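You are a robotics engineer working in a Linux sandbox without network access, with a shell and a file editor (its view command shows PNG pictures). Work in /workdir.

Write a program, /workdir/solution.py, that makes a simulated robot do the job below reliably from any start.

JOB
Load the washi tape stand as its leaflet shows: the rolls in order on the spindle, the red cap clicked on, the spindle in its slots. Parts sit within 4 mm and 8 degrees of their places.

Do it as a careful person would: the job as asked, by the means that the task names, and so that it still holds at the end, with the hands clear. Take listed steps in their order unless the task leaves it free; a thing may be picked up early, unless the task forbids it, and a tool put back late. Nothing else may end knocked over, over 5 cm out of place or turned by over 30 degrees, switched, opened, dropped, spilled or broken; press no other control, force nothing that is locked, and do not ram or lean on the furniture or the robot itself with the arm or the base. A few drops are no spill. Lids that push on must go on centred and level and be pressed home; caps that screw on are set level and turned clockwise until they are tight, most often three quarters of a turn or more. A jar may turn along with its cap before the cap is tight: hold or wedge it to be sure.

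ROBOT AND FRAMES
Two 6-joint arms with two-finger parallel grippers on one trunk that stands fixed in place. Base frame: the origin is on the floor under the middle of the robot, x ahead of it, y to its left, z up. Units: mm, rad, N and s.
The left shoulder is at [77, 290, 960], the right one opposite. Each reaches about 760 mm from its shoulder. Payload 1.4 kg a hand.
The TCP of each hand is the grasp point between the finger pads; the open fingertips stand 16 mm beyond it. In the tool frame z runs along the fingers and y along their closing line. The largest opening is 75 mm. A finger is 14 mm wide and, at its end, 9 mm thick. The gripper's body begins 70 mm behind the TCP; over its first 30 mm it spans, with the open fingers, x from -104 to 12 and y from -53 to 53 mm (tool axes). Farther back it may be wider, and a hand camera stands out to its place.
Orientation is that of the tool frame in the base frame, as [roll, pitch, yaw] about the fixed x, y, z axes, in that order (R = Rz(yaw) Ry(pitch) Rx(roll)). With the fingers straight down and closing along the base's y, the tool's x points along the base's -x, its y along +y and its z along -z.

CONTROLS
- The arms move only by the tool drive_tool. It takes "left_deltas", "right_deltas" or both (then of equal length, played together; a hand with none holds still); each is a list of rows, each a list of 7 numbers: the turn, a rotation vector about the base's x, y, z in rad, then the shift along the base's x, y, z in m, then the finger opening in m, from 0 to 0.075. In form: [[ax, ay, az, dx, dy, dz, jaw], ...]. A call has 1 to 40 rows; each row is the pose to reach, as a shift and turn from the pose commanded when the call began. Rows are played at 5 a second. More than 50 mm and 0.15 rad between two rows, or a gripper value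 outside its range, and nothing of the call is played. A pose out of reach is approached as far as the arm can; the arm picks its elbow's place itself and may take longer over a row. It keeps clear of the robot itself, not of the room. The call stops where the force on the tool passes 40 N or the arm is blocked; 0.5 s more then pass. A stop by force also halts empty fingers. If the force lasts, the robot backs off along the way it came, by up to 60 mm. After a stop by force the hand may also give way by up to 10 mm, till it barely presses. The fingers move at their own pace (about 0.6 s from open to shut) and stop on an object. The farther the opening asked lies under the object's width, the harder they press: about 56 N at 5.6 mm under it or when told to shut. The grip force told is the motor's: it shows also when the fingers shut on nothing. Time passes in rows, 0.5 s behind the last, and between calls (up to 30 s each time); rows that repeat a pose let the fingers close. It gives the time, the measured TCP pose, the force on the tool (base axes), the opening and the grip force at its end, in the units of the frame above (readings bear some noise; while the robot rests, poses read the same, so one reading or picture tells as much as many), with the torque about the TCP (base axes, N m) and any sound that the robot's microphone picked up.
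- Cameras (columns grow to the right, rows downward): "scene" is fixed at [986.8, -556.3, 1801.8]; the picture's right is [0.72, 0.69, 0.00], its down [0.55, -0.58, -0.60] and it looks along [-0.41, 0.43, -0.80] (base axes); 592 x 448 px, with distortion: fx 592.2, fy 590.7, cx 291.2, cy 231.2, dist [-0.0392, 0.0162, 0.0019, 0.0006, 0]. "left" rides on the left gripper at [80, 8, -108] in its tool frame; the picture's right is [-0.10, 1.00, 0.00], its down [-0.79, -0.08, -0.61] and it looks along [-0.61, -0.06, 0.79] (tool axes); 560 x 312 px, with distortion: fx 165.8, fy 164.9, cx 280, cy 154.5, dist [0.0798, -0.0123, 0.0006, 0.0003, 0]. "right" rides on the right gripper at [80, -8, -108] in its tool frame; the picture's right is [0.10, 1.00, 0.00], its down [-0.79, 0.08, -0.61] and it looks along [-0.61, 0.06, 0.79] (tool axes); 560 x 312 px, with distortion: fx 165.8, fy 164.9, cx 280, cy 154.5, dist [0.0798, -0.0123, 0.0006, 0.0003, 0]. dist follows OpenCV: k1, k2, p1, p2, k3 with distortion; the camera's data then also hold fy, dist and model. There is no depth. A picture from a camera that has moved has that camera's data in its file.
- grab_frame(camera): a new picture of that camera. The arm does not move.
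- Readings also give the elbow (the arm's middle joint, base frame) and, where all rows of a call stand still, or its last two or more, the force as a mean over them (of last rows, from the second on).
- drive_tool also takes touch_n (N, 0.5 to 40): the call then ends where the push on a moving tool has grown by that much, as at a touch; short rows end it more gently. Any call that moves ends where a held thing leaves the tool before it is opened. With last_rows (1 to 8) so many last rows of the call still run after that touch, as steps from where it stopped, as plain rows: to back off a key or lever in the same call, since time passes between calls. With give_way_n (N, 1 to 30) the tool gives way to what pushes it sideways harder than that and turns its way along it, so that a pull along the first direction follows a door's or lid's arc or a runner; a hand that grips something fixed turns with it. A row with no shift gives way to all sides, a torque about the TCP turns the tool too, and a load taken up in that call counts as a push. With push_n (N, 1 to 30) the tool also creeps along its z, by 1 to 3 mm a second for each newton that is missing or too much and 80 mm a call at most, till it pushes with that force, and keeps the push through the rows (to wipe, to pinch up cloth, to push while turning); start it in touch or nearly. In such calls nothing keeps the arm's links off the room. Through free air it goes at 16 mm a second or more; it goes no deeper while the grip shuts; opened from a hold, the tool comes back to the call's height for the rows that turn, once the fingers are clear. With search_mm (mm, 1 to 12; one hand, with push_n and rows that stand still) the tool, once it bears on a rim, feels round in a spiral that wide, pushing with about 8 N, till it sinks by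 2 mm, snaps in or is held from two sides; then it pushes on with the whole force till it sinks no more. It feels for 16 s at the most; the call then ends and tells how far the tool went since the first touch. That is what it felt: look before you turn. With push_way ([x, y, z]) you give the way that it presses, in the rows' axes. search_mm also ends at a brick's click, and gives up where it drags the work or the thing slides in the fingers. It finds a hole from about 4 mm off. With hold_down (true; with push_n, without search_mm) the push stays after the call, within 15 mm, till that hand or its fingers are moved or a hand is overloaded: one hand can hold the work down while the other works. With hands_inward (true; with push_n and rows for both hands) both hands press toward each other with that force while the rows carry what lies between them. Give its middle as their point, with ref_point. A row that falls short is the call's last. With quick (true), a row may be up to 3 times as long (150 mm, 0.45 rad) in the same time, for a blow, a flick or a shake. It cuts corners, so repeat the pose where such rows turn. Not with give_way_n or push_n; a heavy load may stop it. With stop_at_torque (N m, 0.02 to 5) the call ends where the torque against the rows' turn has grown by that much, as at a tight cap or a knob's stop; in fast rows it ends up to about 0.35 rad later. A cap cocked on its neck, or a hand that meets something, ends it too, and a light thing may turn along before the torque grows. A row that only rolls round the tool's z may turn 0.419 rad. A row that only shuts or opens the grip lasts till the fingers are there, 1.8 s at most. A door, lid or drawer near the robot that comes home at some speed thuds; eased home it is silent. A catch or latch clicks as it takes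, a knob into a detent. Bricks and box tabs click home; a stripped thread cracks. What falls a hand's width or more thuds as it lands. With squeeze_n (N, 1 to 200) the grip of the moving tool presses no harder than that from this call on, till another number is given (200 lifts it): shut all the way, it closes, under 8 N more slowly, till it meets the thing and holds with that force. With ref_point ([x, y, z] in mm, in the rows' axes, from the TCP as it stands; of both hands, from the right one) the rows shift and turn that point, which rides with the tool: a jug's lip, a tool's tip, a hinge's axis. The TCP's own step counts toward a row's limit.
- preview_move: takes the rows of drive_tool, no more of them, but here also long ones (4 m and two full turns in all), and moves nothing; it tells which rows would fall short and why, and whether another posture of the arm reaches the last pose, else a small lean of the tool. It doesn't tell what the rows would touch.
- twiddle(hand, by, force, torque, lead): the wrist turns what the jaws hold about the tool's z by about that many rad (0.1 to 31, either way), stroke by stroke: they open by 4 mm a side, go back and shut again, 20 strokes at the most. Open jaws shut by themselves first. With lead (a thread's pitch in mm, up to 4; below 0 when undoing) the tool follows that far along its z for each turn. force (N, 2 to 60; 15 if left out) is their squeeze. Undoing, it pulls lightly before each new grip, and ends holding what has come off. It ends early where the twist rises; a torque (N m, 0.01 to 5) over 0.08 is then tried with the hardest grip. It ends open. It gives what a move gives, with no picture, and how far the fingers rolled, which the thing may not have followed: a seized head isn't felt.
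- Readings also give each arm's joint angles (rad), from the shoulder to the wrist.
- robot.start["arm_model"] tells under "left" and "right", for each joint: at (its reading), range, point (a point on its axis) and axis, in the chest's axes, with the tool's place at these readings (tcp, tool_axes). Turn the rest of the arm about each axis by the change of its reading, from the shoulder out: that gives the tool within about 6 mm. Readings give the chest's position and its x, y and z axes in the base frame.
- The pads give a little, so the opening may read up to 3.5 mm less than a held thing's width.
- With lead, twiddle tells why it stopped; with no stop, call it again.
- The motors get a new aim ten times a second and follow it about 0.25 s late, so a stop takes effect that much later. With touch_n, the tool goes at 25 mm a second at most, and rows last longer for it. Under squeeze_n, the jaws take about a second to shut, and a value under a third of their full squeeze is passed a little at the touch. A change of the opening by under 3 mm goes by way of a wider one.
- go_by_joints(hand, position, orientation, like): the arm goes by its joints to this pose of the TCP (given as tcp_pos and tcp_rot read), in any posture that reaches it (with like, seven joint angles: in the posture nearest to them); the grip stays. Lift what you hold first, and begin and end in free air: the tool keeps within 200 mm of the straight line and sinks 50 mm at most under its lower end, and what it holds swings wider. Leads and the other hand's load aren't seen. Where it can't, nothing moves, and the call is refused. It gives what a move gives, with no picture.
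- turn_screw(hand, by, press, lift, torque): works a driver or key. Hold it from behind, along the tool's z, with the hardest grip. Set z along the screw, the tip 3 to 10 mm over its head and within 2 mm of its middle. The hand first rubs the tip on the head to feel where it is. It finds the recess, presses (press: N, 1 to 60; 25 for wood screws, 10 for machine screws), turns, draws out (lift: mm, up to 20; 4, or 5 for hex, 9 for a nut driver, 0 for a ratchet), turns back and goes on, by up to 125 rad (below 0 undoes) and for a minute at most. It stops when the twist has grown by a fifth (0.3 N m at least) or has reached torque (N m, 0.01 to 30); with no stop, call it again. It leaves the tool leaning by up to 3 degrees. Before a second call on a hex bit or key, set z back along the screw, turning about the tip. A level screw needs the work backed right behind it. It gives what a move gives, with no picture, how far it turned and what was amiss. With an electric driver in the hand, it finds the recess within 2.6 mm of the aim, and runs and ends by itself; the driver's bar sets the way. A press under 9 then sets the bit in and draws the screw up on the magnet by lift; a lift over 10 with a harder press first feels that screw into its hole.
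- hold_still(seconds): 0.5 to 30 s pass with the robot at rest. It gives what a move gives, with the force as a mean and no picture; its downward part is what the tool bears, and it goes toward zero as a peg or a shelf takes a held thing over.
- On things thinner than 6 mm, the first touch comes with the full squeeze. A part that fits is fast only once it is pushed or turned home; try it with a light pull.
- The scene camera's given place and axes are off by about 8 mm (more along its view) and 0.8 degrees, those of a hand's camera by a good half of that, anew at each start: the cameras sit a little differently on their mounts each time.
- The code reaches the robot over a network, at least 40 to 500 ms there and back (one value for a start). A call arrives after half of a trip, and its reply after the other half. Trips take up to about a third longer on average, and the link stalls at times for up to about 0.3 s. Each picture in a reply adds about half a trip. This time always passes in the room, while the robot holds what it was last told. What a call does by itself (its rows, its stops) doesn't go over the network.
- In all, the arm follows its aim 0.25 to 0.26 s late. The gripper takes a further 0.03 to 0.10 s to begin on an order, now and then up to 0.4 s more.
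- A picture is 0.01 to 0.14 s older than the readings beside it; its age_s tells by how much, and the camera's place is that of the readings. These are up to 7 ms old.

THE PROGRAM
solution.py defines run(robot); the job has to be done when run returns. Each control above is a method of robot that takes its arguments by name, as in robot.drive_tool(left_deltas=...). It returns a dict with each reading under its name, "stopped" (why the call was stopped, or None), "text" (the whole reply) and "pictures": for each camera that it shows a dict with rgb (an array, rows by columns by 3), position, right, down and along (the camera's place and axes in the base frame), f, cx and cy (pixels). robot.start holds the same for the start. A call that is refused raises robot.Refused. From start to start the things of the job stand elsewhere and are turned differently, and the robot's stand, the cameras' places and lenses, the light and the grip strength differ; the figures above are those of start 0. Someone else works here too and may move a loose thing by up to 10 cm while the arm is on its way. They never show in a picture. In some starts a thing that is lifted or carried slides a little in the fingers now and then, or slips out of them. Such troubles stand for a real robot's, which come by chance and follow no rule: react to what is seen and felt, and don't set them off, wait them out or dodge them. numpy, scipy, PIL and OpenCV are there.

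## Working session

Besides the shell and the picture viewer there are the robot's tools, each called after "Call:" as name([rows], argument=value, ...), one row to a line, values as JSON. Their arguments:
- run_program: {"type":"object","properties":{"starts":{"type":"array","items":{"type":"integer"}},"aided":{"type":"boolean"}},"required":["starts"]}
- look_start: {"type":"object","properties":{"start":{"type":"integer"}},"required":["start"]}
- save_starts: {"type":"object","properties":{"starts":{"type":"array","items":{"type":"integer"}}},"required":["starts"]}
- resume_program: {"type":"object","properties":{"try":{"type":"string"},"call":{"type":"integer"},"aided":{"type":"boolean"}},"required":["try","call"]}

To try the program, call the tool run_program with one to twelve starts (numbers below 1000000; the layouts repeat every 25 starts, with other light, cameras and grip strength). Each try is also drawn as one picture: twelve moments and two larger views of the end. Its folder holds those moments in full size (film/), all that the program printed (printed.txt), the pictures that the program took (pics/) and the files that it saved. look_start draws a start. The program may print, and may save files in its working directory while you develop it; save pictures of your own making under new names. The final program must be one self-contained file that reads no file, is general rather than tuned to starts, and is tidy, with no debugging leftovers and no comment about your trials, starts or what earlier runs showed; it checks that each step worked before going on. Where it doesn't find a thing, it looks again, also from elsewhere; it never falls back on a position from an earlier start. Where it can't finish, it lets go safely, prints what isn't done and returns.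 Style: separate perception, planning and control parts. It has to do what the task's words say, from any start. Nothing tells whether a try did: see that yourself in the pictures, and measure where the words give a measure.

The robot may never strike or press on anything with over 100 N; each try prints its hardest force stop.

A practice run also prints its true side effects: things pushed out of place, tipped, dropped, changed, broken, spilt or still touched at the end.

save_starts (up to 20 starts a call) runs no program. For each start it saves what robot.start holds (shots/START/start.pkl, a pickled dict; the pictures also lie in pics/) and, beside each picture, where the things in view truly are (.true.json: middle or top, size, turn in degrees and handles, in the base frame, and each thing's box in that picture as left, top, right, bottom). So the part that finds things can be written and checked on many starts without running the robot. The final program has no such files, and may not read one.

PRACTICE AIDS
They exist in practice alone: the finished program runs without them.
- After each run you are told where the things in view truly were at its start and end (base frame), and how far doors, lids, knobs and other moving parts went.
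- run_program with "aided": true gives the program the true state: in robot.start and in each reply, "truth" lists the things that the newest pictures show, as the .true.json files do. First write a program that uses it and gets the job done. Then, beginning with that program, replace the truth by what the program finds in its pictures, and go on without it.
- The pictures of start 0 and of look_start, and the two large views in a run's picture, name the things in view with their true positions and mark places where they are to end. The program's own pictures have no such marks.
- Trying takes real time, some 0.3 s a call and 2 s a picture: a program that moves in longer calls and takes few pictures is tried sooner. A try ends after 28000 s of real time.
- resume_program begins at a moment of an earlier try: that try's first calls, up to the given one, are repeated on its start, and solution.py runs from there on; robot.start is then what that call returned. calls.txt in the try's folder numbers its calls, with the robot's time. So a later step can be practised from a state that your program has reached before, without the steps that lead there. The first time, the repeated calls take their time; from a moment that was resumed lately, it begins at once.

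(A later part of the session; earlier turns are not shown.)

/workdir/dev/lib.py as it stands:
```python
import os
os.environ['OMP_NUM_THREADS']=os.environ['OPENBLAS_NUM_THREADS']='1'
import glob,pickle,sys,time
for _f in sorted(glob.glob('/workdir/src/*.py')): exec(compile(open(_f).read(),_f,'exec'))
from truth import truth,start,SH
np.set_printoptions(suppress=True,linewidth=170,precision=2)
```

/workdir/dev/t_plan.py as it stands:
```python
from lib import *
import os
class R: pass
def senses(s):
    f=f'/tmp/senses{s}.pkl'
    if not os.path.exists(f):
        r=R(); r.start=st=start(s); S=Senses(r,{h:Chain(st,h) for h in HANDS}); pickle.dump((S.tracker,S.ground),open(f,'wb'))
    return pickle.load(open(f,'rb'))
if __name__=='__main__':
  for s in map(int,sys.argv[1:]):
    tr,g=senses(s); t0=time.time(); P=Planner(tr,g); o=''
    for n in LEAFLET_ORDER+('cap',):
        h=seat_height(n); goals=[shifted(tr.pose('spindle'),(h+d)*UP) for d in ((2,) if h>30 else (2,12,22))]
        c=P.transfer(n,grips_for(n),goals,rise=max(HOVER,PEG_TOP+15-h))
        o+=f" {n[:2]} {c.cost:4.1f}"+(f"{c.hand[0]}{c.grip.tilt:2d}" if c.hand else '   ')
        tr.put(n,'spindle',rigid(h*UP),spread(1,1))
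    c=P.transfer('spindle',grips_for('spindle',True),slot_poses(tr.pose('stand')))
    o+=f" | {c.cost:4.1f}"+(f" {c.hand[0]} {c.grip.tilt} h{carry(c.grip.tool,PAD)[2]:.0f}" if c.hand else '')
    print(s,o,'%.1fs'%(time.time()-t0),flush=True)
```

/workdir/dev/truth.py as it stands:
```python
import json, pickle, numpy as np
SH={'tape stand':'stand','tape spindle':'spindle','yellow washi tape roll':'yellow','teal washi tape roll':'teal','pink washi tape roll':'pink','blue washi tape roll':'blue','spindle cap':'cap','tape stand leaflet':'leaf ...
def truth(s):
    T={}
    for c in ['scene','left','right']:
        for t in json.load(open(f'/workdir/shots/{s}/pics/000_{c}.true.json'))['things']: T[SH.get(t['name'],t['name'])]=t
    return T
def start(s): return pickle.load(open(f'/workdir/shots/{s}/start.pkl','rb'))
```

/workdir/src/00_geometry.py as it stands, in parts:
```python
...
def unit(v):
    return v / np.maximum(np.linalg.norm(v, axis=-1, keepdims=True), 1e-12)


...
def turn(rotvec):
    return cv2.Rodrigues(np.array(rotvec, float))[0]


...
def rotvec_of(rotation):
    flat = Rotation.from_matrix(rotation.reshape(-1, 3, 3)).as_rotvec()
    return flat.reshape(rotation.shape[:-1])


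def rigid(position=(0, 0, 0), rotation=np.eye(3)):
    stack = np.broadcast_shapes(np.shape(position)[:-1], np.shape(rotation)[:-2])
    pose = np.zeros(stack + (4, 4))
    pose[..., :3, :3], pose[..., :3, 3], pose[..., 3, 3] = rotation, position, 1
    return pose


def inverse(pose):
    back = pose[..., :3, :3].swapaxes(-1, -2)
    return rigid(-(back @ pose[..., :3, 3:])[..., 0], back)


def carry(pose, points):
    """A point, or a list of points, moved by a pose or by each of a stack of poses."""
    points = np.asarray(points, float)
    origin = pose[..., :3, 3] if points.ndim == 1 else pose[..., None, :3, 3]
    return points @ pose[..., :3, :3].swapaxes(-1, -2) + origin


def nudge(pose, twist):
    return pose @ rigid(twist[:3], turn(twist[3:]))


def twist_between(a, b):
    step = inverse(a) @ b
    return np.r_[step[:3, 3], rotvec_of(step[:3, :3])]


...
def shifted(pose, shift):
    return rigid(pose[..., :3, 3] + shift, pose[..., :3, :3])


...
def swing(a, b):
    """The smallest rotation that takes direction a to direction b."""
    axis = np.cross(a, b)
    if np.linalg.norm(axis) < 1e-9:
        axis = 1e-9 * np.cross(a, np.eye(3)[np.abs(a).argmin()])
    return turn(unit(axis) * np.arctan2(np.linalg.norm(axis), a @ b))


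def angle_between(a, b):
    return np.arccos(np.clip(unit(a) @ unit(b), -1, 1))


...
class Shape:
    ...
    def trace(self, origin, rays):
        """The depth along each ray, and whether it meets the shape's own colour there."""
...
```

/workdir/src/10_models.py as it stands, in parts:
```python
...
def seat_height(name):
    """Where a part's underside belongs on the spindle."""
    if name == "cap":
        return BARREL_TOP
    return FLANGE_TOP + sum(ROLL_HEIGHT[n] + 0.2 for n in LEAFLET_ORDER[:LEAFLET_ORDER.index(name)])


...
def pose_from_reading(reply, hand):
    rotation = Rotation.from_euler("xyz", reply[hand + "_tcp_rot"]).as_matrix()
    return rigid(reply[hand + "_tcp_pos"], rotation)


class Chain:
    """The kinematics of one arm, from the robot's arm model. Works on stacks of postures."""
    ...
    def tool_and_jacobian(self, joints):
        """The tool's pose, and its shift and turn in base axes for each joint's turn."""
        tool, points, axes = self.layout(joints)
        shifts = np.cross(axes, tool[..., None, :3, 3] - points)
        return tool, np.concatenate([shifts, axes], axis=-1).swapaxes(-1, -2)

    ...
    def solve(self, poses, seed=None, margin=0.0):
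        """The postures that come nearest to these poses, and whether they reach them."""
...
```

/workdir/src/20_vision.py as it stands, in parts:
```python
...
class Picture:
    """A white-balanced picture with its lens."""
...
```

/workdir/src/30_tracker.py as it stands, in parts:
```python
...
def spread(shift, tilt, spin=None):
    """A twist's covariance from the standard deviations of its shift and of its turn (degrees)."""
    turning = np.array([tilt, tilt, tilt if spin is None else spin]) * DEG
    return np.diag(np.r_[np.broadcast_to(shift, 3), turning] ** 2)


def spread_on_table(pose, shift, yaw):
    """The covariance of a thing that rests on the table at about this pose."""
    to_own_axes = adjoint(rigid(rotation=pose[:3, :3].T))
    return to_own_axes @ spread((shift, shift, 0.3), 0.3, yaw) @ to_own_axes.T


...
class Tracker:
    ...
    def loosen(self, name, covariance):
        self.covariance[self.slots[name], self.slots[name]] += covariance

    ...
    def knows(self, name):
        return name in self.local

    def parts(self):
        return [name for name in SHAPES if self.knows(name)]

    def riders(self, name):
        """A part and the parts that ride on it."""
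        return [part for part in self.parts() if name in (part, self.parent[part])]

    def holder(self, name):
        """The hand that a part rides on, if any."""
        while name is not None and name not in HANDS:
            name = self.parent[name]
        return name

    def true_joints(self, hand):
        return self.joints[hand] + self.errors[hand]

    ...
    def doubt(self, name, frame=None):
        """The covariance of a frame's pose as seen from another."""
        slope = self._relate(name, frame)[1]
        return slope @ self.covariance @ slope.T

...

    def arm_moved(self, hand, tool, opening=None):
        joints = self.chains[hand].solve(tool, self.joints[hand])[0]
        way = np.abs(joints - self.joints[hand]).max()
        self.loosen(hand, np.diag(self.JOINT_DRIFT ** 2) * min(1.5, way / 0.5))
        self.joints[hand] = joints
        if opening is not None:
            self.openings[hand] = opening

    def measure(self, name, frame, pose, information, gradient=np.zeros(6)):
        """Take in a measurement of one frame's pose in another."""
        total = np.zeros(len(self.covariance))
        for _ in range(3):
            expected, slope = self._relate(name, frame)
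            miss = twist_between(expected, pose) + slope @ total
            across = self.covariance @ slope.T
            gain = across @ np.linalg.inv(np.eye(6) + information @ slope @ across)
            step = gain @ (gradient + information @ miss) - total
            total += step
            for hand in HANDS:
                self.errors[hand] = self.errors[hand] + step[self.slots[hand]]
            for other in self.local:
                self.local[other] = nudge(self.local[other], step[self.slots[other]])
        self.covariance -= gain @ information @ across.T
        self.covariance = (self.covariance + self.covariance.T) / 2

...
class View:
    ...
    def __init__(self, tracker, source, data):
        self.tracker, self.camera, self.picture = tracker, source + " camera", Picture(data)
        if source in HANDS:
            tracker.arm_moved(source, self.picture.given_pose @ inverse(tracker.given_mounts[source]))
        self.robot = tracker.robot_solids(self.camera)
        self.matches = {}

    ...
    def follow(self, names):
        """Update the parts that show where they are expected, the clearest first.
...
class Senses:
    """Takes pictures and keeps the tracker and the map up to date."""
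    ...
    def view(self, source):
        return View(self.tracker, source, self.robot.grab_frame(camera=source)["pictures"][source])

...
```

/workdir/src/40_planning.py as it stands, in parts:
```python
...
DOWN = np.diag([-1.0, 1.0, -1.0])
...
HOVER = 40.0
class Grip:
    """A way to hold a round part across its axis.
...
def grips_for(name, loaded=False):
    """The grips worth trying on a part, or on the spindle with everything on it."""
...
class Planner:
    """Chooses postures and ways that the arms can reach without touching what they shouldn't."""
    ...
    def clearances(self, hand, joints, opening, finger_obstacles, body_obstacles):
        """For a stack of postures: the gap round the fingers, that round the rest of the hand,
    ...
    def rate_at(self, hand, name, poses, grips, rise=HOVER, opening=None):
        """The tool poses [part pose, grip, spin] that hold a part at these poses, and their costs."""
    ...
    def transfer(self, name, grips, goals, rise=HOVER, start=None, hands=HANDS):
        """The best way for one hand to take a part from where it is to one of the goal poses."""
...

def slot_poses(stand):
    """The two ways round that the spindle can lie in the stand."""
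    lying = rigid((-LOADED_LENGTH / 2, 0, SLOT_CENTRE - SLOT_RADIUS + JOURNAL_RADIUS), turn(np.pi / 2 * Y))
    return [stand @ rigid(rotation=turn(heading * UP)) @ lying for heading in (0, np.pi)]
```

```bash
cd /workdir && df -h . | tail -1 && cat >> src/40_planning.py <<'E'


def aligned(tool, part, goal):
    """The tool's pose after the least move that lays a held part's axis onto the goal's."""
    rotation = swing(part[:3, 2], goal[:3, 2])
    return rigid(goal[:3, 3] + rotation @ (tool[:3, 3] - part[:3, 3]), rotation @ tool[:3, :3])
E
python3 - <<'E'
p='/workdir/src/40_planning.py'; s=open(p).read()
s=s.replace('''

def slot_poses(stand):''','''
    def placing(self, hand, name, goals, rise):
        """The best tool pose and goal for setting down a part that the hand holds."""
        grip = Grip(0, 0, self.tracker.openings[hand])
        grip.tool = self.tracker.pose(hand, name)
        costs = 0
        for opening in (grip.width, grip.width + 12):
            tools, cost = self.rate_at(hand, name, goals, [grip], rise, opening)
            costs = costs + cost / 2
        index = np.unravel_index(costs.argmin(), costs.shape)
        return costs[index], tools[index], goals[index[0]]

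    def parking(self, hand, focus):
        """A tool pose near the arm's shoulder, with the camera toward the focus."""
        base = self.chains[hand].base
        place = np.array([base[0] + 200, base[1], TABLE_Z + 280])
        heading = np.arctan2(*(focus - place)[1::-1])
        return rigid(place, turn(0.8 * heading * UP) @ turn(-8 * DEG * Y) @ DOWN)

    # ---- ways

    def way(self, hand, goal, opening):
        """Postures that lead from where the arm is to a tool pose, over what stands between."""
        chain, start = self.chains[hand], self.tracker.true_joints(hand)
        end, reached = chain.solve(goal, margin=0.02)
        if not reached:
            return None
        obstacles, options = self.obstacles(), []
        load = [carry(self.tracker.pose(name, hand), self.part_skins[name])
                for name in self.tracker.parts() if self.tracker.holder(name) == hand]
        ends = chain.tool(np.array([start, end]))
        for height in (0, 70, 110, 150, 190, 240, 300):
            rises = np.maximum(0, TABLE_Z + height - ends[:, 2, 3])
            over = chain.solve(shifted(ends, rises[:, None] * UP), np.array([start, end]), 0.08)[0]
            corners = [start, *over[rises > 0], end] if rises.all() or rises[1] > 0 else None
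            corners = [start] + [q for q, rise in zip(over, rises) if rise > 0] + [end]
            path = np.vstack([np.linspace(a, b, 2 + int(np.abs(a - b).max() / 0.04))
                              for a, b in zip(corners, corners[1:])])
            fingers, body, intrusion, apart = self.clearances(hand, path, opening, obstacles, obstacles)
            gaps = np.minimum(fingers, body)
            if load:
                points = carry(chain.tool(path), np.vstack(load))
                gaps = np.minimum.reduce([gaps, self.gaps(points, obstacles),
                                          points[..., 2].min(axis=-1) - TABLE_Z])
                intrusion = np.maximum(intrusion, self.ground.intrusion(points - 15 * UP).max(axis=-1))
            tools = chain.tool(path)[:, :3, 3]
            wanted = np.minimum.reduce([np.full(len(path), 22.0)] + [
                gaps[i] + 0.4 * np.linalg.norm(tools - tools[i], axis=1) - 2 for i in (0, -1)])
            fault = (np.maximum(0, wanted - gaps).max()
                     + np.maximum(0, intrusion - max(intrusion[0], intrusion[-1])).max() / 5)
            options.append((fault + height / 200, np.array(corners)))
            if fault == 0:
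                break
        return min(options, key=lambda option: option[0])[1]


def slot_poses(stand):''')
s=s.replace("            corners = [start, *over[rises > 0], end] if rises.all() or rises[1] > 0 else None\n","")
open(p,'w').write(s)
E
cat > src/50_control.py <<'E'


# ======================================================================================
# Control
# ======================================================================================

class Setback(Exception):
    """A step did not go as planned."""


class Arm:
    """Moves one arm. Its joints are soft and stick, so each aim leads its goal by the lag
    that friction and load cause, and that lag is learnt as the arm moves."""

    STIFFNESS = np.array([80, 80, 80, 10, 10, 10]) * 1000.0
    FRICTION = np.array([0.006, 0.022, 0.021, 0.017, 0.010, 0.010])
    RUN_UP = np.array([0.016, 0.025, 0.025, 0.025, 0.025, 0.025])

    def __init__(self, robot, hand, tracker):
        self.robot, self.hand, self.tracker, self.chain = robot, hand, tracker, tracker.chains[hand]
        self.command = pose_from_reading(robot.start, hand)
        self.command_known = True
        self.jaw = FULL_OPENING
        self.friction, self.sag = self.FRICTION.copy(), np.zeros(6)
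        self.weight = 0.0
        self.reply = robot.start

    @property
    def joints(self):
        return self.tracker.joints[self.hand]

    @property
    def opening(self):
        return self.tracker.openings[self.hand]

    def tool(self):
        return self.tracker.pose(self.hand)

    def _note(self, reply):
        self.reply = reply
        for hand in HANDS:
            self.tracker.arm_moved(hand, pose_from_reading(reply, hand), reply[hand + "_gripper_width"])

    def _send(self, poses, **options):
        """Play tool poses as rows."""
        for first in range(0, len(poses), 40):
            part = poses[first:first + 40]
            rows = np.column_stack([rotvec_of(part[:, :3, :3] @ self.command[:3, :3].T),
                                    (part[:, :3, 3] - self.command[:3, 3]) / 1000,
                                    np.full(len(part), self.jaw / 1000)])
            reply = self.robot.drive_tool(**{self.hand + "_deltas": rows.tolist()}, **options)
            self._note(reply)
            self.command = part[-1]
            fell_short = [key for key in reply if "out of reach" in key]
            if reply["stopped"] or fell_short:
                self.command, self.command_known = pose_from_reading(reply, self.hand), False
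                raise Setback(f"the {self.hand} arm stopped: {reply['stopped'] or fell_short[0]}")

    def _play(self, aims, **options):
        """Play joint aims, split where they lie too far apart for one row."""
        aims = np.clip(aims, self.chain.low + 0.005, self.chain.high - 0.005)
        poses, last = [], self.command
        for pose in self.chain.tool(aims):
            twist = twist_between(last, pose)
            count = int(max(np.linalg.norm(twist[:3]) / 48, np.linalg.norm(twist[3:]) / 0.145)) + 1
            poses += [nudge(last, twist * (i + 1) / count) for i in range(count)]
            last = pose
        self._send(np.array(poses), **options)

    def _bearing(self, path, push=0.0):
        """The aims that hold these postures against the load's weight and push down so hard."""
        lever = self.chain.tool_and_jacobian(path)[1][..., 2, :]
        return path + self.sag + lever * (self.weight - push) / self.STIFFNESS

    def _follow(self, path):
        """Run through postures (as read) and come to rest on the last."""
        steps = np.diff(np.vstack([self.joints, path]), axis=0)
        way = path[-1] - self.joints
        moving = np.abs(steps).sum(axis=0) > 0.003
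        aims = self._bearing(path)
        led = aims + np.sign(steps) * moving * self.friction
        self._play(np.vstack([led, led[-1], aims[-1]]))
        return way

    def _learn(self, goal, directions):
        miss = np.clip(goal - self.joints, -0.02, 0.02)
        self.sag = np.clip(self.sag + 0.45 * miss * np.abs(directions), -0.04, 0.04)
        self.friction = np.clip(self.friction + 0.4 * miss * directions,
                                0.3 * self.FRICTION, 2.5 * self.FRICTION)

    def _posture_for(self, tool):
        joints, reached = self.chain.solve(tool, self.tracker.true_joints(self.hand))
        if not np.all(reached):
            raise Setback(f"the {self.hand} arm can't reach there")
        return joints - self.tracker.errors[self.hand]

    def travel(self, corners):
        """Go through free air by way of these true postures, easing in and out of each leg."""
        path = []
        corners = corners - self.tracker.errors[self.hand]
        for a, b in zip(corners, corners[1:]):
            twist = twist_between(*self.chain.tool(np.array([a, b])))
            count = 2 + int(max(np.linalg.norm(twist[:3]) / 26, np.abs(b - a).max() / 0.09))
            shares = np.arange(1, count + 1) / count
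            path.append(a + np.outer((shares + (1 - np.cos(np.pi * shares)) / 2) / 2, b - a))
        self._follow(np.vstack(path))

    def glide(self, tool, step=6.0):
        """Take the tool straight to a pose, so many mm a row."""
        start = self.tool()
        twist = twist_between(start, tool)
        count = 1 + int(max(np.linalg.norm(twist[:3]), 150 * np.linalg.norm(twist[3:])) / step)
        self._follow(self._posture_for(np.array([nudge(start, twist * (i + 1) / count)
                                                 for i in range(count)])))

    def settle(self, tool, tolerance=0.7):
        """Come to rest on a pose exactly, with a run-up in the way that the joints will go on down."""
        goal = self._posture_for(tool)
        onward = np.linalg.solve(self.chain.tool_and_jacobian(goal)[1], np.r_[-UP, 0, 0, 0])
        directions = np.where(onward < -1e-4, -1, 1)
        for _ in range(4):
            leads = [-self.friction - self.RUN_UP] * 2 + [
                self.friction - share * self.RUN_UP for share in (1, 0.5, 0, 0)] + [0]
            self._play(np.array([self._bearing(goal) + directions * lead for lead in leads]))
            self._learn(goal, directions)
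            if np.linalg.norm(self.tool()[:3, 3] - tool[:3, 3]) < tolerance:
                break

    def press(self, tool, force):
        """Push straight down with this force where the tool is to be at this pose."""
        goal = self._posture_for(tool)
        self._play(np.array([self._bearing(goal, share * force) for share in (0.7, 0.8, 0.9, 1, 1)]))

    def set_jaw(self, opening):
        self.jaw = float(np.clip(opening, 0, FULL_OPENING))
        self._send(np.array([self.command] * 2))
E
cat > src/60_job.py <<'E'


# ======================================================================================
# The job
# ======================================================================================

class Job:
    def __init__(self, robot):
        chains = {hand: Chain(robot.start, hand) for hand in HANDS}
        self.senses = Senses(robot, chains)
        self.tracker = self.senses.tracker
        self.planner = Planner(self.tracker, self.senses.ground)
        self.arms = {hand: Arm(robot, hand, self.tracker) for hand in HANDS}

    def look(self, *sources):
        seen = set()
        for source in sources:
            seen.update(self.senses.view(source).follow(self.tracker.parts()))
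        return seen

    def go(self, hand, tool):
        arm = self.arms[hand]
        way = self.planner.way(hand, tool, max(arm.opening, arm.jaw))
        if way is None:
            raise Setback("no way")
        arm.travel(way)

    def park(self, hand):
        tool = self.planner.parking(hand, self.tracker.pose("spindle")[:3, 3])
        if np.linalg.norm(self.arms[hand].tool()[:3, 3] - tool[:3, 3]) > 40:
            self.go(hand, tool)

    def pick(self, name, choice):
        hand, grip, tracker = choice.hand, choice.grip, self.tracker
        arm = self.arms[hand]
        self.park(HANDS[1 - HANDS.index(hand)])
        planned = tracker.pose(name)
        top = max(carry(tracker.pose(n), SHAPES[n].corners)[:, 2].max() for n in tracker.riders(name))
        rise = max(25, top + 28 - choice.pick[2, 3])
        arm.jaw = grip.opening
        self.go(hand, shifted(choice.pick, (rise + 15) * UP))
        for _ in range(2):
            if not self.look(hand) & set(tracker.riders(name)):
                raise Setback(f"{name} not seen")
            tool = aligned(choice.pick, planned, tracker.pose(name))
            if _ == 0:
                arm.settle(shifted(tool, rise * UP), 1.2)
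        arm.glide(tool)
        self.look(hand)
        arm.set_jaw(0)
        if not -4.5 < arm.opening - grip.width < 2.5:
            raise Setback(f"missed {name}")
        held = tracker.pose(name, hand)
        axis = unit(held[:3, 2] * (1, 0, 1))
        held = rigid(held[:3, 3] * (1, 0, 1), swing(held[:3, 2], axis) @ held[:3, :3])
        tracker.put(name, hand, held, spread(2, 2))
        arm.glide(shifted(arm.tool(), 25 * UP), 8)
        if not self.look(hand) & set(tracker.riders(name)):
            raise Setback(f"{name} not seen in hand")

    def line_up(self, hand, name, base, goal, height, tolerance):
        arm, tracker = self.arms[hand], self.tracker
        tracker.loosen(name, spread(2, 2))
        for turn_ in range(5):
            self.look(hand, *(["scene"] if turn_ < 2 else []))
            tool = aligned(arm.tool(), tracker.pose(name), shifted(tracker.pose(base) @ goal, height * UP))
            if turn_ and np.linalg.norm((tool[:3, 3] - arm.tool()[:3, 3])[:2]) < tolerance:
                return shifted(tool, -height * UP)
            arm.settle(tool)
        raise Setback("can't line up")

    def thread(self, name):
        tracker, planner = self.tracker, self.planner
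        seat = seat_height(name)
        drops = (0,) if name == "cap" else (2,) if seat > 30 else (2, 10, 18)
        goals = lambda: [tracker.pose("spindle") @ rigid((seat + drop) * UP) for drop in drops]
        rise = max(HOVER, PEG_TOP + 15 - seat)
        choice = planner.transfer(name, grips_for(name), goals(), rise)
        if choice.hand is None:
            raise Setback("no plan")
        hand, arm = choice.hand, self.arms[choice.hand]
        self.pick(name, choice)
        _, tool, goal = planner.placing(hand, name, goals(), rise)
        goal = inverse(tracker.pose("spindle")) @ goal
        self.go(hand, shifted(tool, (PEG_TOP + 22 - goal[2, 3]) * UP))
        tool = self.line_up(hand, name, "spindle", goal, PEG_TOP + 4 - goal[2, 3], 1.0)
        if name == "cap":
            arm.glide(shifted(tool, 4 * UP), 3)
            self.look(hand)
            for force in (3, 6, 10, 14, 18, 23, 28, 34):
                arm.press(tool, force)
                self.look(hand)
                if "click" in arm.reply["text"]:
                    break
            arm._play(np.array([arm._bearing(arm._posture_for(tool))] * 3))
        else:
            arm.glide(shifted(tool, (BARREL_TOP - 10 - goal[2, 3]) * UP), 4)
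            self.look(hand)
            arm.glide(tool)
        arm.set_jaw(choice.grip.width + 14)
        tracker.put(name, "spindle", rigid(seat * UP), spread((1, 1, 0.5), 0.7))
        tracker.loosen("spindle", spread_on_table(tracker.pose("spindle"), 2, 0))
        arm.glide(shifted(arm.tool(), (PEG_TOP + 25 - seat) * UP), 12)
        if name not in self.look(hand):
            raise Setback("not on")

    def lay_in(self):
        tracker, planner = self.tracker, self.planner
        choice = planner.transfer("spindle", grips_for("spindle", True), slot_poses(tracker.pose("stand")))
        hand, arm = choice.hand, self.arms[choice.hand]
        self.pick("spindle", choice)
        arm.weight = 1.0
        _, tool, goal = planner.placing(hand, "spindle", slot_poses(tracker.pose("stand")), HOVER)
        goal = inverse(tracker.pose("stand")) @ goal
        self.go(hand, shifted(tool, 60 * UP))
        tool = self.line_up(hand, "spindle", "stand", goal, 42, 1.2)
        arm.glide(shifted(tool, 2 * UP), 4)
        self.look(hand)
        arm.weight = 0.0
        arm.set_jaw(choice.grip.width + 14)
        tracker.put("spindle", "stand", goal, spread(2, 2))
        arm.glide(shifted(arm.tool(), 60 * UP), 10)
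        self.look(hand)
        self.park(hand)
        self.look("scene")


def run(robot):
    job = Job(robot)
    for name in (*LEAFLET_ORDER, "cap"):
        job.thread(name)
    job.lay_in()
E
cat > dev/wrap.py <<'E'


# ---- DEV WRAPPER (not part of the final program)
import pickle as _pk, time as _tm, traceback as _tb
np.set_printoptions(suppress=True, linewidth=200, precision=1)
_SH={'tape stand':'stand','tape spindle':'spindle','yellow washi tape roll':'yellow','teal washi tape roll':'teal','pink washi tape roll':'pink','blue washi tape roll':'blue','spindle cap':'cap'}
_LOG=[]; _TR=[]; _G={}
def _t(*a): _TR.append(f"[{len(_LOG)-1}] "+' '.join(str(x) for x in a))
def _pack(o):
    o=dict(o); o['pictures']={c:{**p,'rgb':cv2.imencode('.png',np.asarray(p['rgb']))[1]} for c,p in (o.get('pictures') or {}).items()}; return o
class _Robot:
    def __init__(s,r): s.r=r; s.start=r.start; s.Refused=r.Refused; _LOG.append(('start',{},_pack(r.start)))
    def __getattr__(s,n):
        def f(**k):
            o=getattr(s.r,n)(**k); _LOG.append((n,k,_pack(o))); _G['last']=o
            odd={a:b for a,b in o.items() if not(a.startswith(('left_','right_','chest','left joints','right joints')) or a in('t','text','pictures','truth','stopped'))}
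            if odd or o.get('stopped'): _t('   ODD',n,o.get('stopped'),odd)
            return o
        return f
def _wrap(cls,name,before=None,after=None):
    if not hasattr(cls,name): return
    f=getattr(cls,name)
    def g(self,*a,**k):
        if before: before(self,*a,**k)
        r=f(self,*a,**k)
        if after: after(self,r,*a,**k)
        return r
    setattr(cls,name,g)
def _miss(arm,tool):
    now=arm.tool(); return f"miss {now[:3,3]-tool[:3,3]} {np.degrees(rotvec_of(now[:3,:3]@tool[:3,:3].T))} F {arm.reply[arm.hand+'_force']}"
def _follow(v,seen,names):
    tr=v.tracker; s=' '.join(f"{n[:2]}{m.quality*100:.0f}"+('' if n in seen else f'!{m.in_view:.1f}') for n,m in v.matches.items())
    T={_SH[t['name']]:t for t in _G.get('last',{}).get('truth',[]) or [] if t['name'] in _SH}
    held=[n for n in tr.parts() if tr.parent[n] in HANDS]
    for n in held:
        b='stand' if n=='spindle' else 'spindle'
        if not tr.knows(b): continue
        mid=lambda k: carry(tr.pose(k),[0,0,SHAPES[k].middle[2]])
        s+=f" | {n}-{b} {mid(n)-mid(b)} sd {np.sqrt(np.diag(tr.doubt(n,b)))[:3]} tilt {np.degrees(angle_between(tr.pose(n)[:3,2],UP)):.1f}"
        if n in T and b in T: s+=f" TRUE {np.array(T[n]['centre'])-T[b]['centre']} tilt {T[n].get('tilt')}/{T[b].get('tilt')}"
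    _t('  look',v.camera[:5],s)
_wrap(View,'follow',after=_follow)
_wrap(Arm,'settle',after=lambda a,r,tool,*x,**k:_t('  settle',_miss(a,tool),'fr',(a.friction*1000).round(),'sag',(a.sag*1000).round()))
_wrap(Arm,'glide',after=lambda a,r,tool,*x,**k:_t('  glide',_miss(a,tool)))
_wrap(Arm,'press',after=lambda a,r,tool,f,*x,**k:_t('  press',f,_miss(a,tool),'M',a.reply[a.hand+'_moment']))
_wrap(Arm,'travel',after=lambda a,r,c:_t('  travel',a.hand,len(c),a.tool()[:3,3].round(),_miss(a,a.chain.tool(c[-1]))))
_wrap(Arm,'set_jaw',after=lambda a,r,o:_t('  jaw',round(o),a.opening,a.reply[a.hand+'_gripper_force']))
_wrap(Planner,'transfer',after=lambda p,c,n,*a,**k:_t('PLAN',n,f'{c.cost:.1f}',c.hand,c.grip and c.grip.tilt,p.tracker.pose(n)[:3,3].round()))
_wrap(Planner,'placing',after=lambda p,r,h,n,*a,**k:_t('PLACE',n,f'{r[0]:.1f}',r[2][:3,3].round()))
_wrap(Setback,'__init__',after=lambda s,r,*a:_t('SETBACK',*a))
_real_run=run
def run(robot):
    t0=_tm.time(); c0=_tm.process_time()
    try: _real_run(_Robot(robot))
    except Exception as e:
        _t(_tb.format_exc()); print('EXC',repr(e),_tb.format_exc()[-300:])
    finally:
        print('calls',len(_LOG),'pics',sum(n=='grab_frame' for n,_,_ in _LOG),'real %.0f cpu %.0f'%(_tm.time()-t0,_tm.process_time()-c0),'t',max(o.get('t',0) for _,_,o in _LOG))
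        open('trace.txt','w').write('\n'.join(_TR)+'\n'); _pk.dump(_LOG,open('log.pkl','wb'))
E
cat > build.sh <<'E'
#!/bin/sh
# ./build.sh dev  -> with logging wrapper ; ./build.sh -> clean final program
cd /workdir && cat src/*.py > solution.py
[ "$1" = dev ] && cat dev/wrap.py >> solution.py
python3 -c "compile(open('solution.py').read(),'s','exec')" && wc -l solution.py
E
./build.sh dev
```

```text
/dev/vda        252G  1.5G   80G   2% /
1625 solution.py
```

Call:
run_program(starts=[16], aided=true)

```text
start 16: the program ran to its end; ended at 145 s after 61 calls; force stops 0; side effects: wt teal is still touched; picture: runs/008_start16/film.png
truly, at the start (base frame, mm): tape stand middle [596.0, 31.0, 761.0], turned 178.0 degrees; tape spindle middle [394.0, 75.0, 783.0], turned 89.0 degrees; yellow washi tape roll middle [347.0, -34.0, 737.0], turned -29.0 degrees; teal washi tape roll middle [468.0, -60.0, 742.0], turned 36.0 degrees; pink washi tape roll middle [497.0, 112.0, 737.0], turned 148.0 degrees; blue washi tape roll middle [362.0, 155.0, 740.0], turned 146.0 degrees; spindle cap middle [278.0, 80.0, 739.0], turned -86.0 degrees; tape stand leaflet middle [761.0, 178.0, 863.0], turned -43.0 degrees; carousel knob middle [636.0, -276.0, 743.0], turned -45.0 degrees
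truly, at the end (base frame, mm): tape stand middle [596.0, 31.0, 761.0], turned 178.0 degrees; tape spindle middle [394.0, 75.0, 783.0], turned 89.0 degrees; yellow washi tape roll middle [394.0, 76.0, 755.0], turned -7.0 degrees; teal washi tape roll middle [396.0, 77.0, 851.0], turned 55.0 degrees; pink washi tape roll middle [497.0, 112.0, 737.0], turned 148.0 degrees; blue washi tape roll middle [362.0, 155.0, 740.0], turned 146.0 degrees; spindle cap middle [278.0, 80.0, 739.0], turned -86.0 degrees; tape stand leaflet middle [761.0, 178.0, 863.0], turned -43.0 degrees; carousel knob middle [636.0, -276.0, 743.0], turned -45.0 degrees
EXC Setback("can't line up") line 1565, in run
    job.thread(name)
    ~~~~~~~~~~^^^^^^
  File "solution.py", line 1520, in thread
    tool = self.line_up(hand, name, "spindle", goal, PEG_TOP + 4 - goal[2, 3], 1.0)
  File "solution.py", line 1504, in line_up
    raise Setback("can't line up")
<run_path>.Setback: can't line up

calls 62 pics 22 real 180 cpu 34 t 144.4
```

```bash
cd /workdir && cut -c1-230 runs/008_start16/trace.txt | head -70; wc -l src/*
```

```text
[0]   look scene 
[0]   look left  
[0]   look right 
[0]   look scene st91
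[0]   look left  st84
[0]   look right st84
[0]   look scene sp85
[0]   look left  sp96
[0]   look right sp98
[0]   look scene ca98
[0]   look left  ca99
[0]   look right ca98
[0]   look scene ye94
[0]   look left  ye96
[0]   look right ye93
[0]   look scene te97
[0]   look left  te97
[0]   look right te92
[0]   look scene pi85
[0]   look left  pi95
[0]   look right pi99
[0]   look left  bl85
[0]   look scene bl59
[0]   look right bl97
[0] PLAN yellow 0.3 left 28 [349. -32. 730.]
[1]   travel right 2 [ 260. -300. 1010.] miss [-0.5  0.   0.5] [-0.4 -0.5 -0.2] F [-0.9, 0.4, 0.0]
[2]   travel left 3 [345. -24. 788.] miss [-1.7  5.5 -2.7] [0.8 0.6 0.2] F [-0.7, 1.0, -0.2]
[3]    ODD grab_frame None {'taken': ''}
[3]   look left  st51 sp52 ca0!0.0 ye97 te90 pi0!0.0 bl0!0.0
[6]   settle miss [-0.4 -0.1  0.7] [-0.3  0.1  0. ] F [-0.1, 0.6, 0.3] fr [ 9. 22. 16. 19. 15. 11.] sag [ 3.  0. -5. -2.  5.  1.]
[7]    ODD grab_frame None {'taken': ''}
[7]   look left  st74 sp94 ca0!0.0 ye97 te83 pi0!0.0 bl0!0.0
[8]   glide miss [0.4 0.3 1. ] [ 0.  -0.1  0.3] F [-0.6, 1.5, -0.6]
[9]    ODD grab_frame None {'taken': ''}
[9]   look left  st75 sp97 ca0!0.0 ye90 te86!0.1 pi0!0.0 bl0!0.0
[10]   jaw 0 46.1 51.2
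[11]   glide miss [ 1.5 -0.4 -1.1] [-0.1 -0.1 -0. ] F [-0.5, 0.5, -0.7]
[12]    ODD grab_frame None {'taken': ''}
[12]   look left  st74 sp99 ca0!0.0 ye92 te93 pi0!0.0 bl0!0.0 | yellow-spindle [ -46.7 -109.4  -21.3] sd [19.1  8.1  0.5] tilt 0.0 TRUE [ -46. -110.  -22.] tilt 0/0
[12] PLACE yellow 0.0 [396.  77. 765.]
[13]   travel left 4 [392.  77. 875.] miss [-1.7 -1.1 -4.8] [ 0.4  0.1 -0.1] F [-0.9, 0.5, -1.6]
[14]    ODD grab_frame None {'taken': ''}
[14]   look left  st80 sp90 ca0!0.0 ye92 te81 pi98 bl0!0.0 | yellow-spindle [-3.5 -3.5 76.6] sd [0.6 0.9 0.5] tilt 0.6 TRUE [-2. -4. 76.] tilt 1/0
[15]    ODD grab_frame None {'taken': ''}
[15]   look scene st89 sp86 ca96 ye89 te97 pi83 bl57 | yellow-spindle [-3.  -3.8 76.2] sd [0.6 0.8 0.4] tilt 0.8 TRUE [-2. -4. 76.] tilt 1/0
[16]   settle miss [ 0.3  0.3 -0.1] [ 0.   0.  -0.1] F [-0.3, 1.0, -0.4] fr [ 9. 22. 17. 19. 15. 12.] sag [ 3. -0. -5. -2.  6.  2.]
[17]    ODD grab_frame None {'taken': ''}
[17]   look left  st68 sp93 ca0!0.0 ye93 te84 pi97 bl0!0.0 | yellow-spindle [ 0.7  1.4 65.1] sd [0.3 0.4 0.4] tilt 0.2 TRUE [ 2.  1. 65.] tilt 0/0
[18]    ODD grab_frame None {'taken': ''}
[18]   look scene st90 sp87 ca97 ye86 te97 pi91 bl59 | yellow-spindle [ 0.9  1.4 65. ] sd [0.3 0.4 0.4] tilt 0.2 TRUE [ 2.  1. 65.] tilt 0/0
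[19]   settle miss [ 0.2 -0.3 -0.5] [0.2 0.  0.1] F [0.0, 0.0, 0.2] fr [ 8. 20. 18. 20. 13. 11.] sag [ 3. -2. -3. -3.  4.  1.]
[20]    ODD grab_frame None {'taken': ''}
[20]   look left  st75 sp95 ca0!0.0 ye92 te88 pi98 bl0!0.0 | yellow-spindle [ 0.   0.1 64.2] sd [0.2 0.3 0.4] tilt 0.1 TRUE [ 1.  0. 64.] tilt 0/0
[21]   glide miss [ 0.  -0.3  0.2] [0.1 0.1 0.1] F [0.0, -0.2, 1.3]
[22]    ODD grab_frame None {'taken': ''}
[22]   look left  st80 sp83 ca0!0.0 ye91 te92 pi97 bl0!0.0 | yellow-spindle [-0.4  0.2 38. ] sd [0.3 0.3 0.3] tilt 0.1 TRUE [ 1.  0. 38.] tilt 0/0
[23]   glide miss [-0.5  0.7 -0.7] [ 0.  -0.2  0.2] F [-2.4, 0.8, -0.8]
[24]   jaw 62 62.1 0.1
[25]   glide miss [ 1.6 -0.2  2.2] [-0.2 -0.3 -0.2] F [0.2, 0.6, 0.3]
[26]    ODD grab_frame None {'taken': ''}
[26]   look left  st89 sp80 ca0!0.0 ye98 te96 pi98 bl0!0.0
[26] PLAN teal 0.0 right 20 [470. -60. 730.]
[27]   travel left 2 [ 259.  300. 1012.] miss [-1.   0.5  2.3] [ 0.3 -0.5  0.2] F [-1.0, 0.3, 0.0]
[28]   travel right 2 [466. -61. 797.] miss [-1.8 -0.2 -0.3] [-0.1  0.4  0.6] F [-0.8, -0.5, -0.1]
[29]    ODD grab_frame None {'taken': ''}
[29]   look right st76 sp82 ca0!0.0 ye96 te98 pi98 bl84
[31]   settle miss [ 0.8 -0.5  0.3] [0. 0. 0.] F [-1.3, -1.7, -0.7] fr [ 6. 22. 18. 18. 13. 12.] sag [ 0. -1. -4. -1.  3.  2.]
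[32]    ODD grab_frame None {'taken': ''}
[32]   look right st71 sp92 ca0!0.0 ye93 te98 pi99 bl85
[33]   glide miss [0.4 0.7 0.7] [ 0.1 -0.  -0.2] F [0.7, 0.7, 0.0]
  216 src/00_geometry.py
  190 src/10_models.py
  309 src/20_vision.py
  341 src/30_tracker.py
  242 src/40_planning.py
  136 src/50_control.py
  132 src/60_job.py
 1566 total
```

```bash
cd /workdir && grep -v "'taken'" runs/008_start16/trace.txt | cut -c1-230 | sed -n 58,84p; cat runs/008_start16/calls.txt | sed -n '1,12p'
```

```text
[34]   look right st83 sp91 ca0!0.0 ye83 te98 pi98 bl84
[35]   jaw 0 50.6 51.1
[36]   glide miss [-1.3 -0.8 -3.3] [-0.2  0.5  0. ] F [1.0, -0.7, -0.6]
[37]   look right st59 sp93 ca0!0.0 ye88 te98 pi93 bl92 | teal-spindle [  72.8 -137.   -19.4] sd [21.1 11.2  0.6] tilt 0.5 TRUE [  73. -136.  -19.] tilt 0/0
[37] PLACE teal 0.0 [397.  79. 764.]
[38]   travel right 4 [398.  79. 891.] miss [1.1 1.3 6.5] [ 0.3 -0.5 -0.2] F [-0.6, -1.5, 0.2]
[39]   look right st88 sp77 ca0!0.0 ye96 te98 pi99 bl97 | teal-spindle [-0.3  1.6 93.3] sd [0.5 0.4 0.4] tilt 0.3 TRUE [ 0.  4. 92.] tilt 1/0
[40]   look scene st90 sp59 ca98 ye97 te94 pi98 bl62 | teal-spindle [-0.   1.8 93.1] sd [0.5 0.4 0.4] tilt 0.3 TRUE [ 0.  4. 92.] tilt 1/0
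[42]   settle miss [-0.1  0.2  0.6] [0.1 0.1 0.2] F [0.2, 0.4, 0.3] fr [ 7. 23. 17. 19. 13. 14.] sag [ 1.  1. -5. -2.  4.  5.]
[43]   look right st88 sp57 ca99 ye98 te98 pi96 bl98 | teal-spindle [ 1.6 -0.9 70. ] sd [0.3 0.4 0.3] tilt 0.4 TRUE [ 2.  1. 69.] tilt 0/0
[44]   look scene st90 sp45 ca97 ye96 te85 pi94 bl54 | teal-spindle [ 1.7 -0.9 70. ] sd [0.3 0.4 0.3] tilt 0.4 TRUE [ 2.  1. 69.] tilt 0/0
[48]   settle miss [-0.1  0.4  0. ] [0.2 0.1 0.3] F [0.0, -0.2, 0.5] fr [ 6. 22. 18. 19. 13. 14.] sag [ 0.  0. -3. -2.  4.  5.]
[49]   look right st88 sp60 ca99 ye98 te98 pi97 bl98 | teal-spindle [ 1.1  0.2 69.4] sd [0.3 0.3 0.3] tilt 0.5 TRUE [ 2.  2. 69.] tilt 1/0
[53]   settle miss [ 1.1  0.2 -0.1] [-0.1 -0.1  0.1] F [-2.5, -3.8, -1.2] fr [ 7. 20. 21. 19. 13. 13.] sag [ 1. -2. -1. -3.  3.  3.]
[54]   look right st88 sp61 ca99 ye98 te98 pi97 bl98 | teal-spindle [ 1.9 -0.3 69.4] sd [0.3 0.4 0.3] tilt 0.2 TRUE [ 2.  1. 69.] tilt 0/0
[56]   settle miss [ 0.2  0.4 -0.4] [ 0.  -0.1  0.1] F [-1.5, -2.1, -1.5] fr [ 6. 21. 18. 18. 13. 13.] sag [ 0. -1. -3. -1.  4.  3.]
[57]   look right st87 sp59 ca98 ye98 te98 pi97 bl98 | teal-spindle [ 1.3  0.2 69. ] sd [0.2 0.3 0.3] tilt 0.4 TRUE [ 2.  2. 68.] tilt 1/0
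[61]   settle miss [ 0.7 -0.1 -0.9] [-0.1  0.1 -0.2] F [1.7, 1.5, -1.0] fr [ 6. 21. 21. 21. 13. 13.] sag [ 0. -2. -0. -4.  4.  3.]
[61] SETBACK can't line up
[61] Traceback (most recent call last):
  File "solution.py", line 1620, in run
    try: _real_run(_Robot(robot))
         ~~~~~~~~~^^^^^^^^^^^^^^^
  File "solution.py", line 1565, in run
    job.thread(name)
    ~~~~~~~~~~^^^^^^
  File "solution.py", line 1520, in thread
1 16.6 s drive_tool
2 21.0 s drive_tool
3 21.4 s grab_frame
4 24.9 s drive_tool
5 27.2 s drive_tool
6 29.4 s drive_tool
7 29.8 s grab_frame
8 33.1 s drive_tool
9 33.4 s grab_frame
10 36.0 s drive_tool
11 38.0 s drive_tool
12 38.4 s grab_frame
```

```bash
cd /workdir/dev && cat > runlog.py <<'E'
from lib import *
def load(run):
    L=pickle.load(open(glob.glob(f'/workdir/runs/{run}*/log.pkl')[0],'rb'))
    for n,k,o in L:
        for p in o['pictures'].values(): p['rgb']=cv2.imdecode(p['rgb'],1)
    return L
def moves(L):
    """yield (index, hand, q before, aims, q after)"""
    st=L[0][2]; ch={h:Chain(st,h) for h in HANDS}; cmd={h:pose_from_reading(st,h) for h in HANDS}; q={h:ch[h].rest for h in HANDS}
    for i,(n,k,o) in enumerate(L):
        if n!='drive_tool': continue
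        for h in HANDS:
            if h+'_deltas' not in k: continue
            r=np.array(k[h+'_deltas']); P=rigid(cmd[h][:3,3]+r[:,3:6]*1000,Rotation.from_rotvec(r[:,:3]).as_matrix()@cmd[h][:3,:3]); cmd[h]=P[-1]
            aims=ch[h].solve(P)[0]; after=ch[h].solve(pose_from_reading(o,h),aims[-1])[0]
            yield i,h,q[h],aims,after,o; q[h]=after
E
cat > t_land.py <<'E'
from runlog import *
L=load(sys.argv[1])
for i,h,q0,aims,q1,o in moves(L):
    if len(aims)==7 and abs(aims[0]-aims[1]).max()<1e-4:
        sg=np.sign(aims[5]-aims[0]); print(i,h[0],sg.astype(int),'lag',((aims[5]-q1)*sg*1000).round(),'rel',((aims[6]-q1)*1000).round(),o[h+'_force'])
E
python3 t_land.py 008
```

```text
4 l [ 1  1  1 -1  1  1] lag [10. 22. 12. 25. 17. 12.] rel [ 4.  0. -9. -8.  7.  2.] [0.0, 0.7, -0.6]
5 l [ 1  1  1 -1  1  1] lag [11. 19. 14. 21. 16. 14.] rel [ 3. -4. -4. -1.  3.  3.] [-1.1, 1.0, 0.4]
6 l [ 1  1  1 -1  1  1] lag [12. 22. 11. 20. 21. 12.] rel [ 4.  2. -7. -1.  8.  0.] [-0.1, 0.6, 0.3]
16 l [ 1  1  1 -1  1  1] lag [13. 21. 12. 21. 21. 15.] rel [ 4. -1. -4. -2.  6.  3.] [-0.3, 1.0, -0.4]
19 l [ 1  1  1 -1  1  1] lag [11. 17. 16. 24. 17. 12.] rel [ 2. -4. -1. -5.  2.  0.] [0.0, 0.0, 0.2]
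30 r [ 1  1  1 -1  1  1] lag [ 4. 22.  9. 17. 15. 13.] rel [ -2.   0. -12.   0.   5.   3.] [-2.3, -1.3, -0.3]
31 r [ 1  1  1 -1  1  1] lag [ 7. 21. 15. 20. 16. 15.] rel [ 1. -1. -2. -3.  4.  4.] [-1.3, -1.7, -0.7]
41 r [ 1  1  1 -1  1  1] lag [ 7. 24. 11. 19. 15. 18.] rel [ 1.  2. -7. -1.  2.  5.] [-2.7, -4.4, -1.6]
42 r [ 1  1  1 -1  1  1] lag [ 8. 24. 13. 21. 17. 19.] rel [ 1.  1. -4. -3.  5.  6.] [0.2, 0.4, 0.3]
45 r [ 1  1  1 -1  1  1] lag [ 6. 21. 15. 19. 17. 15.] rel [-0. -2. -2. -1.  4.  0.] [0.7, -0.3, 0.1]
46 r [ 1  1  1 -1  1  1] lag [ 6. 16. 23. 23. 14. 15.] rel [-1. -5.  5. -5.  1.  3.] [0.8, 0.3, -0.1]
47 r [ 1  1  1 -1  1  1] lag [ 6. 24. 13. 22. 12. 15.] rel [ 1.  4. -8. -2. -0.  2.] [-0.9, -1.4, -0.7]
48 r [ 1  1  1 -1  1  1] lag [ 7. 23. 15. 21. 18. 20.] rel [ 1.  0. -3. -2.  7.  8.] [0.0, -0.2, 0.5]
50 r [ 1  1  1 -1  1  1] lag [ 6. 21. 17. 20. 17. 18.] rel [-0. -1. -1. -1.  4.  4.] [-1.3, -0.9, -1.2]
51 r [ 1  1  1 -1  1  1] lag [ 5. 17. 21. 24. 17. 15.] rel [-1. -5.  2. -5.  3.  1.] [-0.3, -0.5, -0.8]
52 r [ 1  1  1 -1  1  1] lag [ 7. 23. 13. 19. 17. 13.] rel [ 1.  3. -8.  1.  3.  0.] [-0.9, -1.4, -0.1]
53 r [ 1  1  1 -1  1  1] lag [ 8. 18. 21. 22. 16. 17.] rel [ 1. -4.  3. -4.  2.  5.] [-2.5, -3.8, -1.2]
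55 r [ 1  1  1 -1  1  1] lag [ 7. 22. 15. 21. 18. 14.] rel [ 1.  2. -6. -2.  5.  1.] [-1.5, -0.3, 0.3]
56 r [ 1  1  1 -1  1  1] lag [ 7. 20. 15. 19. 17. 17.] rel [ 0. -1. -3.  0.  3.  5.] [-1.5, -2.1, -1.5]
58 r [ 1  1  1 -1  1  1] lag [ 8. 25.  7. 14. 15. 14.] rel [  2.   3. -11.   3.   2.   1.] [0.3, -0.2, -0.7]
59 r [ 1  1  1 -1  1  1] lag [ 7. 23. 15. 20. 15. 17.] rel [ 0. -0. -0. -4.  3.  5.] [0.9, 0.2, 0.2]
60 r [ 1  1  1 -1  1  1] lag [ 5. 23. 16. 23. 17. 18.] rel [-2.  1. -2. -5.  4.  5.] [-0.4, -0.2, -1.0]
61 r [ 1  1  1 -1  1  1] lag [ 7. 18. 21. 26. 17. 16.] rel [ 1. -4.  3. -6.  4.  2.] [1.7, 1.5, -1.0]
```

```bash
cd /workdir/dev && cat > t_basis.py <<'E'
from runlog import *
L=load(sys.argv[1]); st=L[0][2]; last=st
M={h:inverse(pose_from_reading(st,h))@Picture(st['pictures'][h]).given_pose for h in HANDS}; ch={h:Chain(st,h) for h in HANDS}
for i,(n,k,o) in enumerate(L):
    if n=='drive_tool': last=o
    if n=='grab_frame' and k['camera'] in HANDS:
        h=k['camera']; a=pose_from_reading(last,h); b=Picture(o['pictures'][h]).given_pose@inverse(M[h]); qj=np.array(last[h+'_joint angles'])[[0,1,3,4,5,6]]; c=ch[h].tool(qj)
        print(i,h[0],'cam-tcp',b[:3,3]-a[:3,3],1000*rotvec_of(b[:3,:3]@a[:3,:3].T),'  fk-tcp',c[:3,3]-a[:3,3],1000*rotvec_of(c[:3,:3]@a[:3,:3].T))
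print(L[3][2]['pictures']['left']['position'],L[3][2]['pictures']['left']['right'])
E
python3 t_basis.py 008
```

```text
3 l cam-tcp [-0.65  0.09 -0.46] [ 1.9  -1.76 -1.7 ]   fk-tcp [ 0.34 -0.24 -0.02] [ 0.37 -0.56 -0.92]
7 l cam-tcp [-0.22  0.26 -0.39] [ 2.22 -1.66 -0.74]   fk-tcp [ 0.63 -0.67  0.45] [-0.58 -0.69  0.29]
9 l cam-tcp [-0.69  0.1  -0.2 ] [ 1.22 -1.83 -1.49]   fk-tcp [ 0.33  0.12 -0.03] [-0.06  0.41  0.16]
12 l cam-tcp [-0.23  0.2  -0.41] [ 1.76 -1.85 -0.67]   fk-tcp [ 0.43 -0.39  0.33] [-0.51 -0.63  0.28]
14 l cam-tcp [-0.67  0.27 -0.23] [ 2.65  0.1  -0.71]   fk-tcp [ 0.41 -0.41  0.01] [ 0.73  0.4  -0.31]
17 l cam-tcp [-0.23  0.08 -0.04] [ 1.98 -1.73 -0.43]   fk-tcp [ 0.55 -0.18  0.25] [ 0.32 -0.99  0.57]
20 l cam-tcp [-0.18 -0.   -0.46] [ 0.57 -1.01 -2.42]   fk-tcp [ 0.46  0.25 -0.22] [ 0.25  0.26 -0.42]
22 l cam-tcp [-0.48  0.37 -0.13] [ 1.5  -1.84 -1.4 ]   fk-tcp [-0.16 -0.14 -0.55] [ 0.27  0.36 -0.19]
26 l cam-tcp [-0.28 -0.05 -0.38] [ 1.45 -1.45 -0.94]   fk-tcp [ 0.35 -0.11 -0.12] [ 1.3  -0.29 -0.72]
29 r cam-tcp [ 0.81 -0.44 -0.22] [ 2.72 -0.78 -1.6 ]   fk-tcp [0.7  0.2  0.56] [ 1.41 -2.52 -0.39]
32 r cam-tcp [ 0.65 -0.38 -0.11] [ 1.98 -0.17 -0.5 ]   fk-tcp [-0.07  0.28 -0.24] [1.08 1.31 1.56]
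34 r cam-tcp [ 0.66 -0.36 -0.02] [ 1.32  0.99 -0.54]   fk-tcp [0.66 0.11 0.55] [1.51 0.26 1.18]
37 r cam-tcp [ 0.67 -0.18 -0.55] [ 1.28  0.28 -1.21]   fk-tcp [ 0.26 -0.02 -0.45] [-0.6   0.15  0.5 ]
39 r cam-tcp [ 0.85 -0.07 -0.29] [ 1.11  0.35 -0.2 ]   fk-tcp [0.1  0.34 0.07] [ 0.6  -1.02  2.34]
43 r cam-tcp [ 1.29 -0.33 -0.32] [ 0.4   0.02 -1.22]   fk-tcp [ 0.25 -0.18  0.34] [ 0.56  0.17 -1.14]
49 r cam-tcp [ 1.11  0.01 -0.53] [ 0.72 -0.41 -2.65]   fk-tcp [ 0.57 -0.5   0.07] [-0.53 -1.15 -2.63]
54 r cam-tcp [ 0.5  -0.47 -0.47] [-0.44  1.2  -0.07]   fk-tcp [ 0.32 -0.66 -0.38] [-1.12 -0.03  0.82]
57 r cam-tcp [ 1.34 -0.26 -0.46] [ 0.74  1.17 -1.22]   fk-tcp [ 0.23 -0.29 -0.1 ] [-0.47  0.64  1.18]
[270.8  73.8 845.3] [0.83 0.56 0.03]
```

```bash
cd /workdir && python3 - <<'E'
p='/workdir/src/30_tracker.py'; s=open(p).read()
s=s.replace('''        if source in HANDS:
            tracker.arm_moved(source, self.picture.given_pose @ inverse(tracker.given_mounts[source]))
''','')
s=s.replace("def arm_moved(self, hand, tool, opening=None):","def arm_moved(self, hand, tool, opening):")
s=s.replace('''        self.joints[hand] = joints
        if opening is not None:
            self.openings[hand] = opening
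''','''        self.joints[hand], self.openings[hand] = joints, opening
''')
open(p,'w').write(s)
p='/workdir/src/50_control.py'; s=open(p).read()
s=s.replace("0.45 * miss","0.35 * miss").replace("0.4 * miss","0.3 * miss").replace("tolerance=0.7","tolerance=0.8").replace("for _ in range(4):\n            leads","for _ in range(3):\n            leads")
s=s.replace("FRICTION = np.array([0.006, 0.022, 0.021, 0.017, 0.010, 0.010])","FRICTION = np.array([0.007, 0.022, 0.019, 0.019, 0.013, 0.012])")
open(p,'w').write(s)
p='/workdir/src/60_job.py'; s=open(p).read()
s=s.replace('PEG_TOP + 4 - goal[2, 3], 1.0)','PEG_TOP + 4 - goal[2, 3], 1.0 if name == "cap" else 1.5)').replace("42, 1.2)","42, 1.5)").replace("if turn_ < 2 else","if turn_ < 1 else")
s=s.replace("        arm.glide(tool)\n        self.look(hand)\n        arm.set_jaw(0)","        arm.glide(tool)\n        arm.set_jaw(0)")
open(p,'w').write(s)
p='/workdir/dev/wrap.py'; s=open(p).read()
s=s.replace("'truth','stopped')","'truth','stopped','taken')").replace("for n,m in v.matches.items())","for n,m in v.matches.items() if m.in_view>.05)")
open(p,'w').write(s)
E
./build.sh dev
```

```text
1620 solution.py
```

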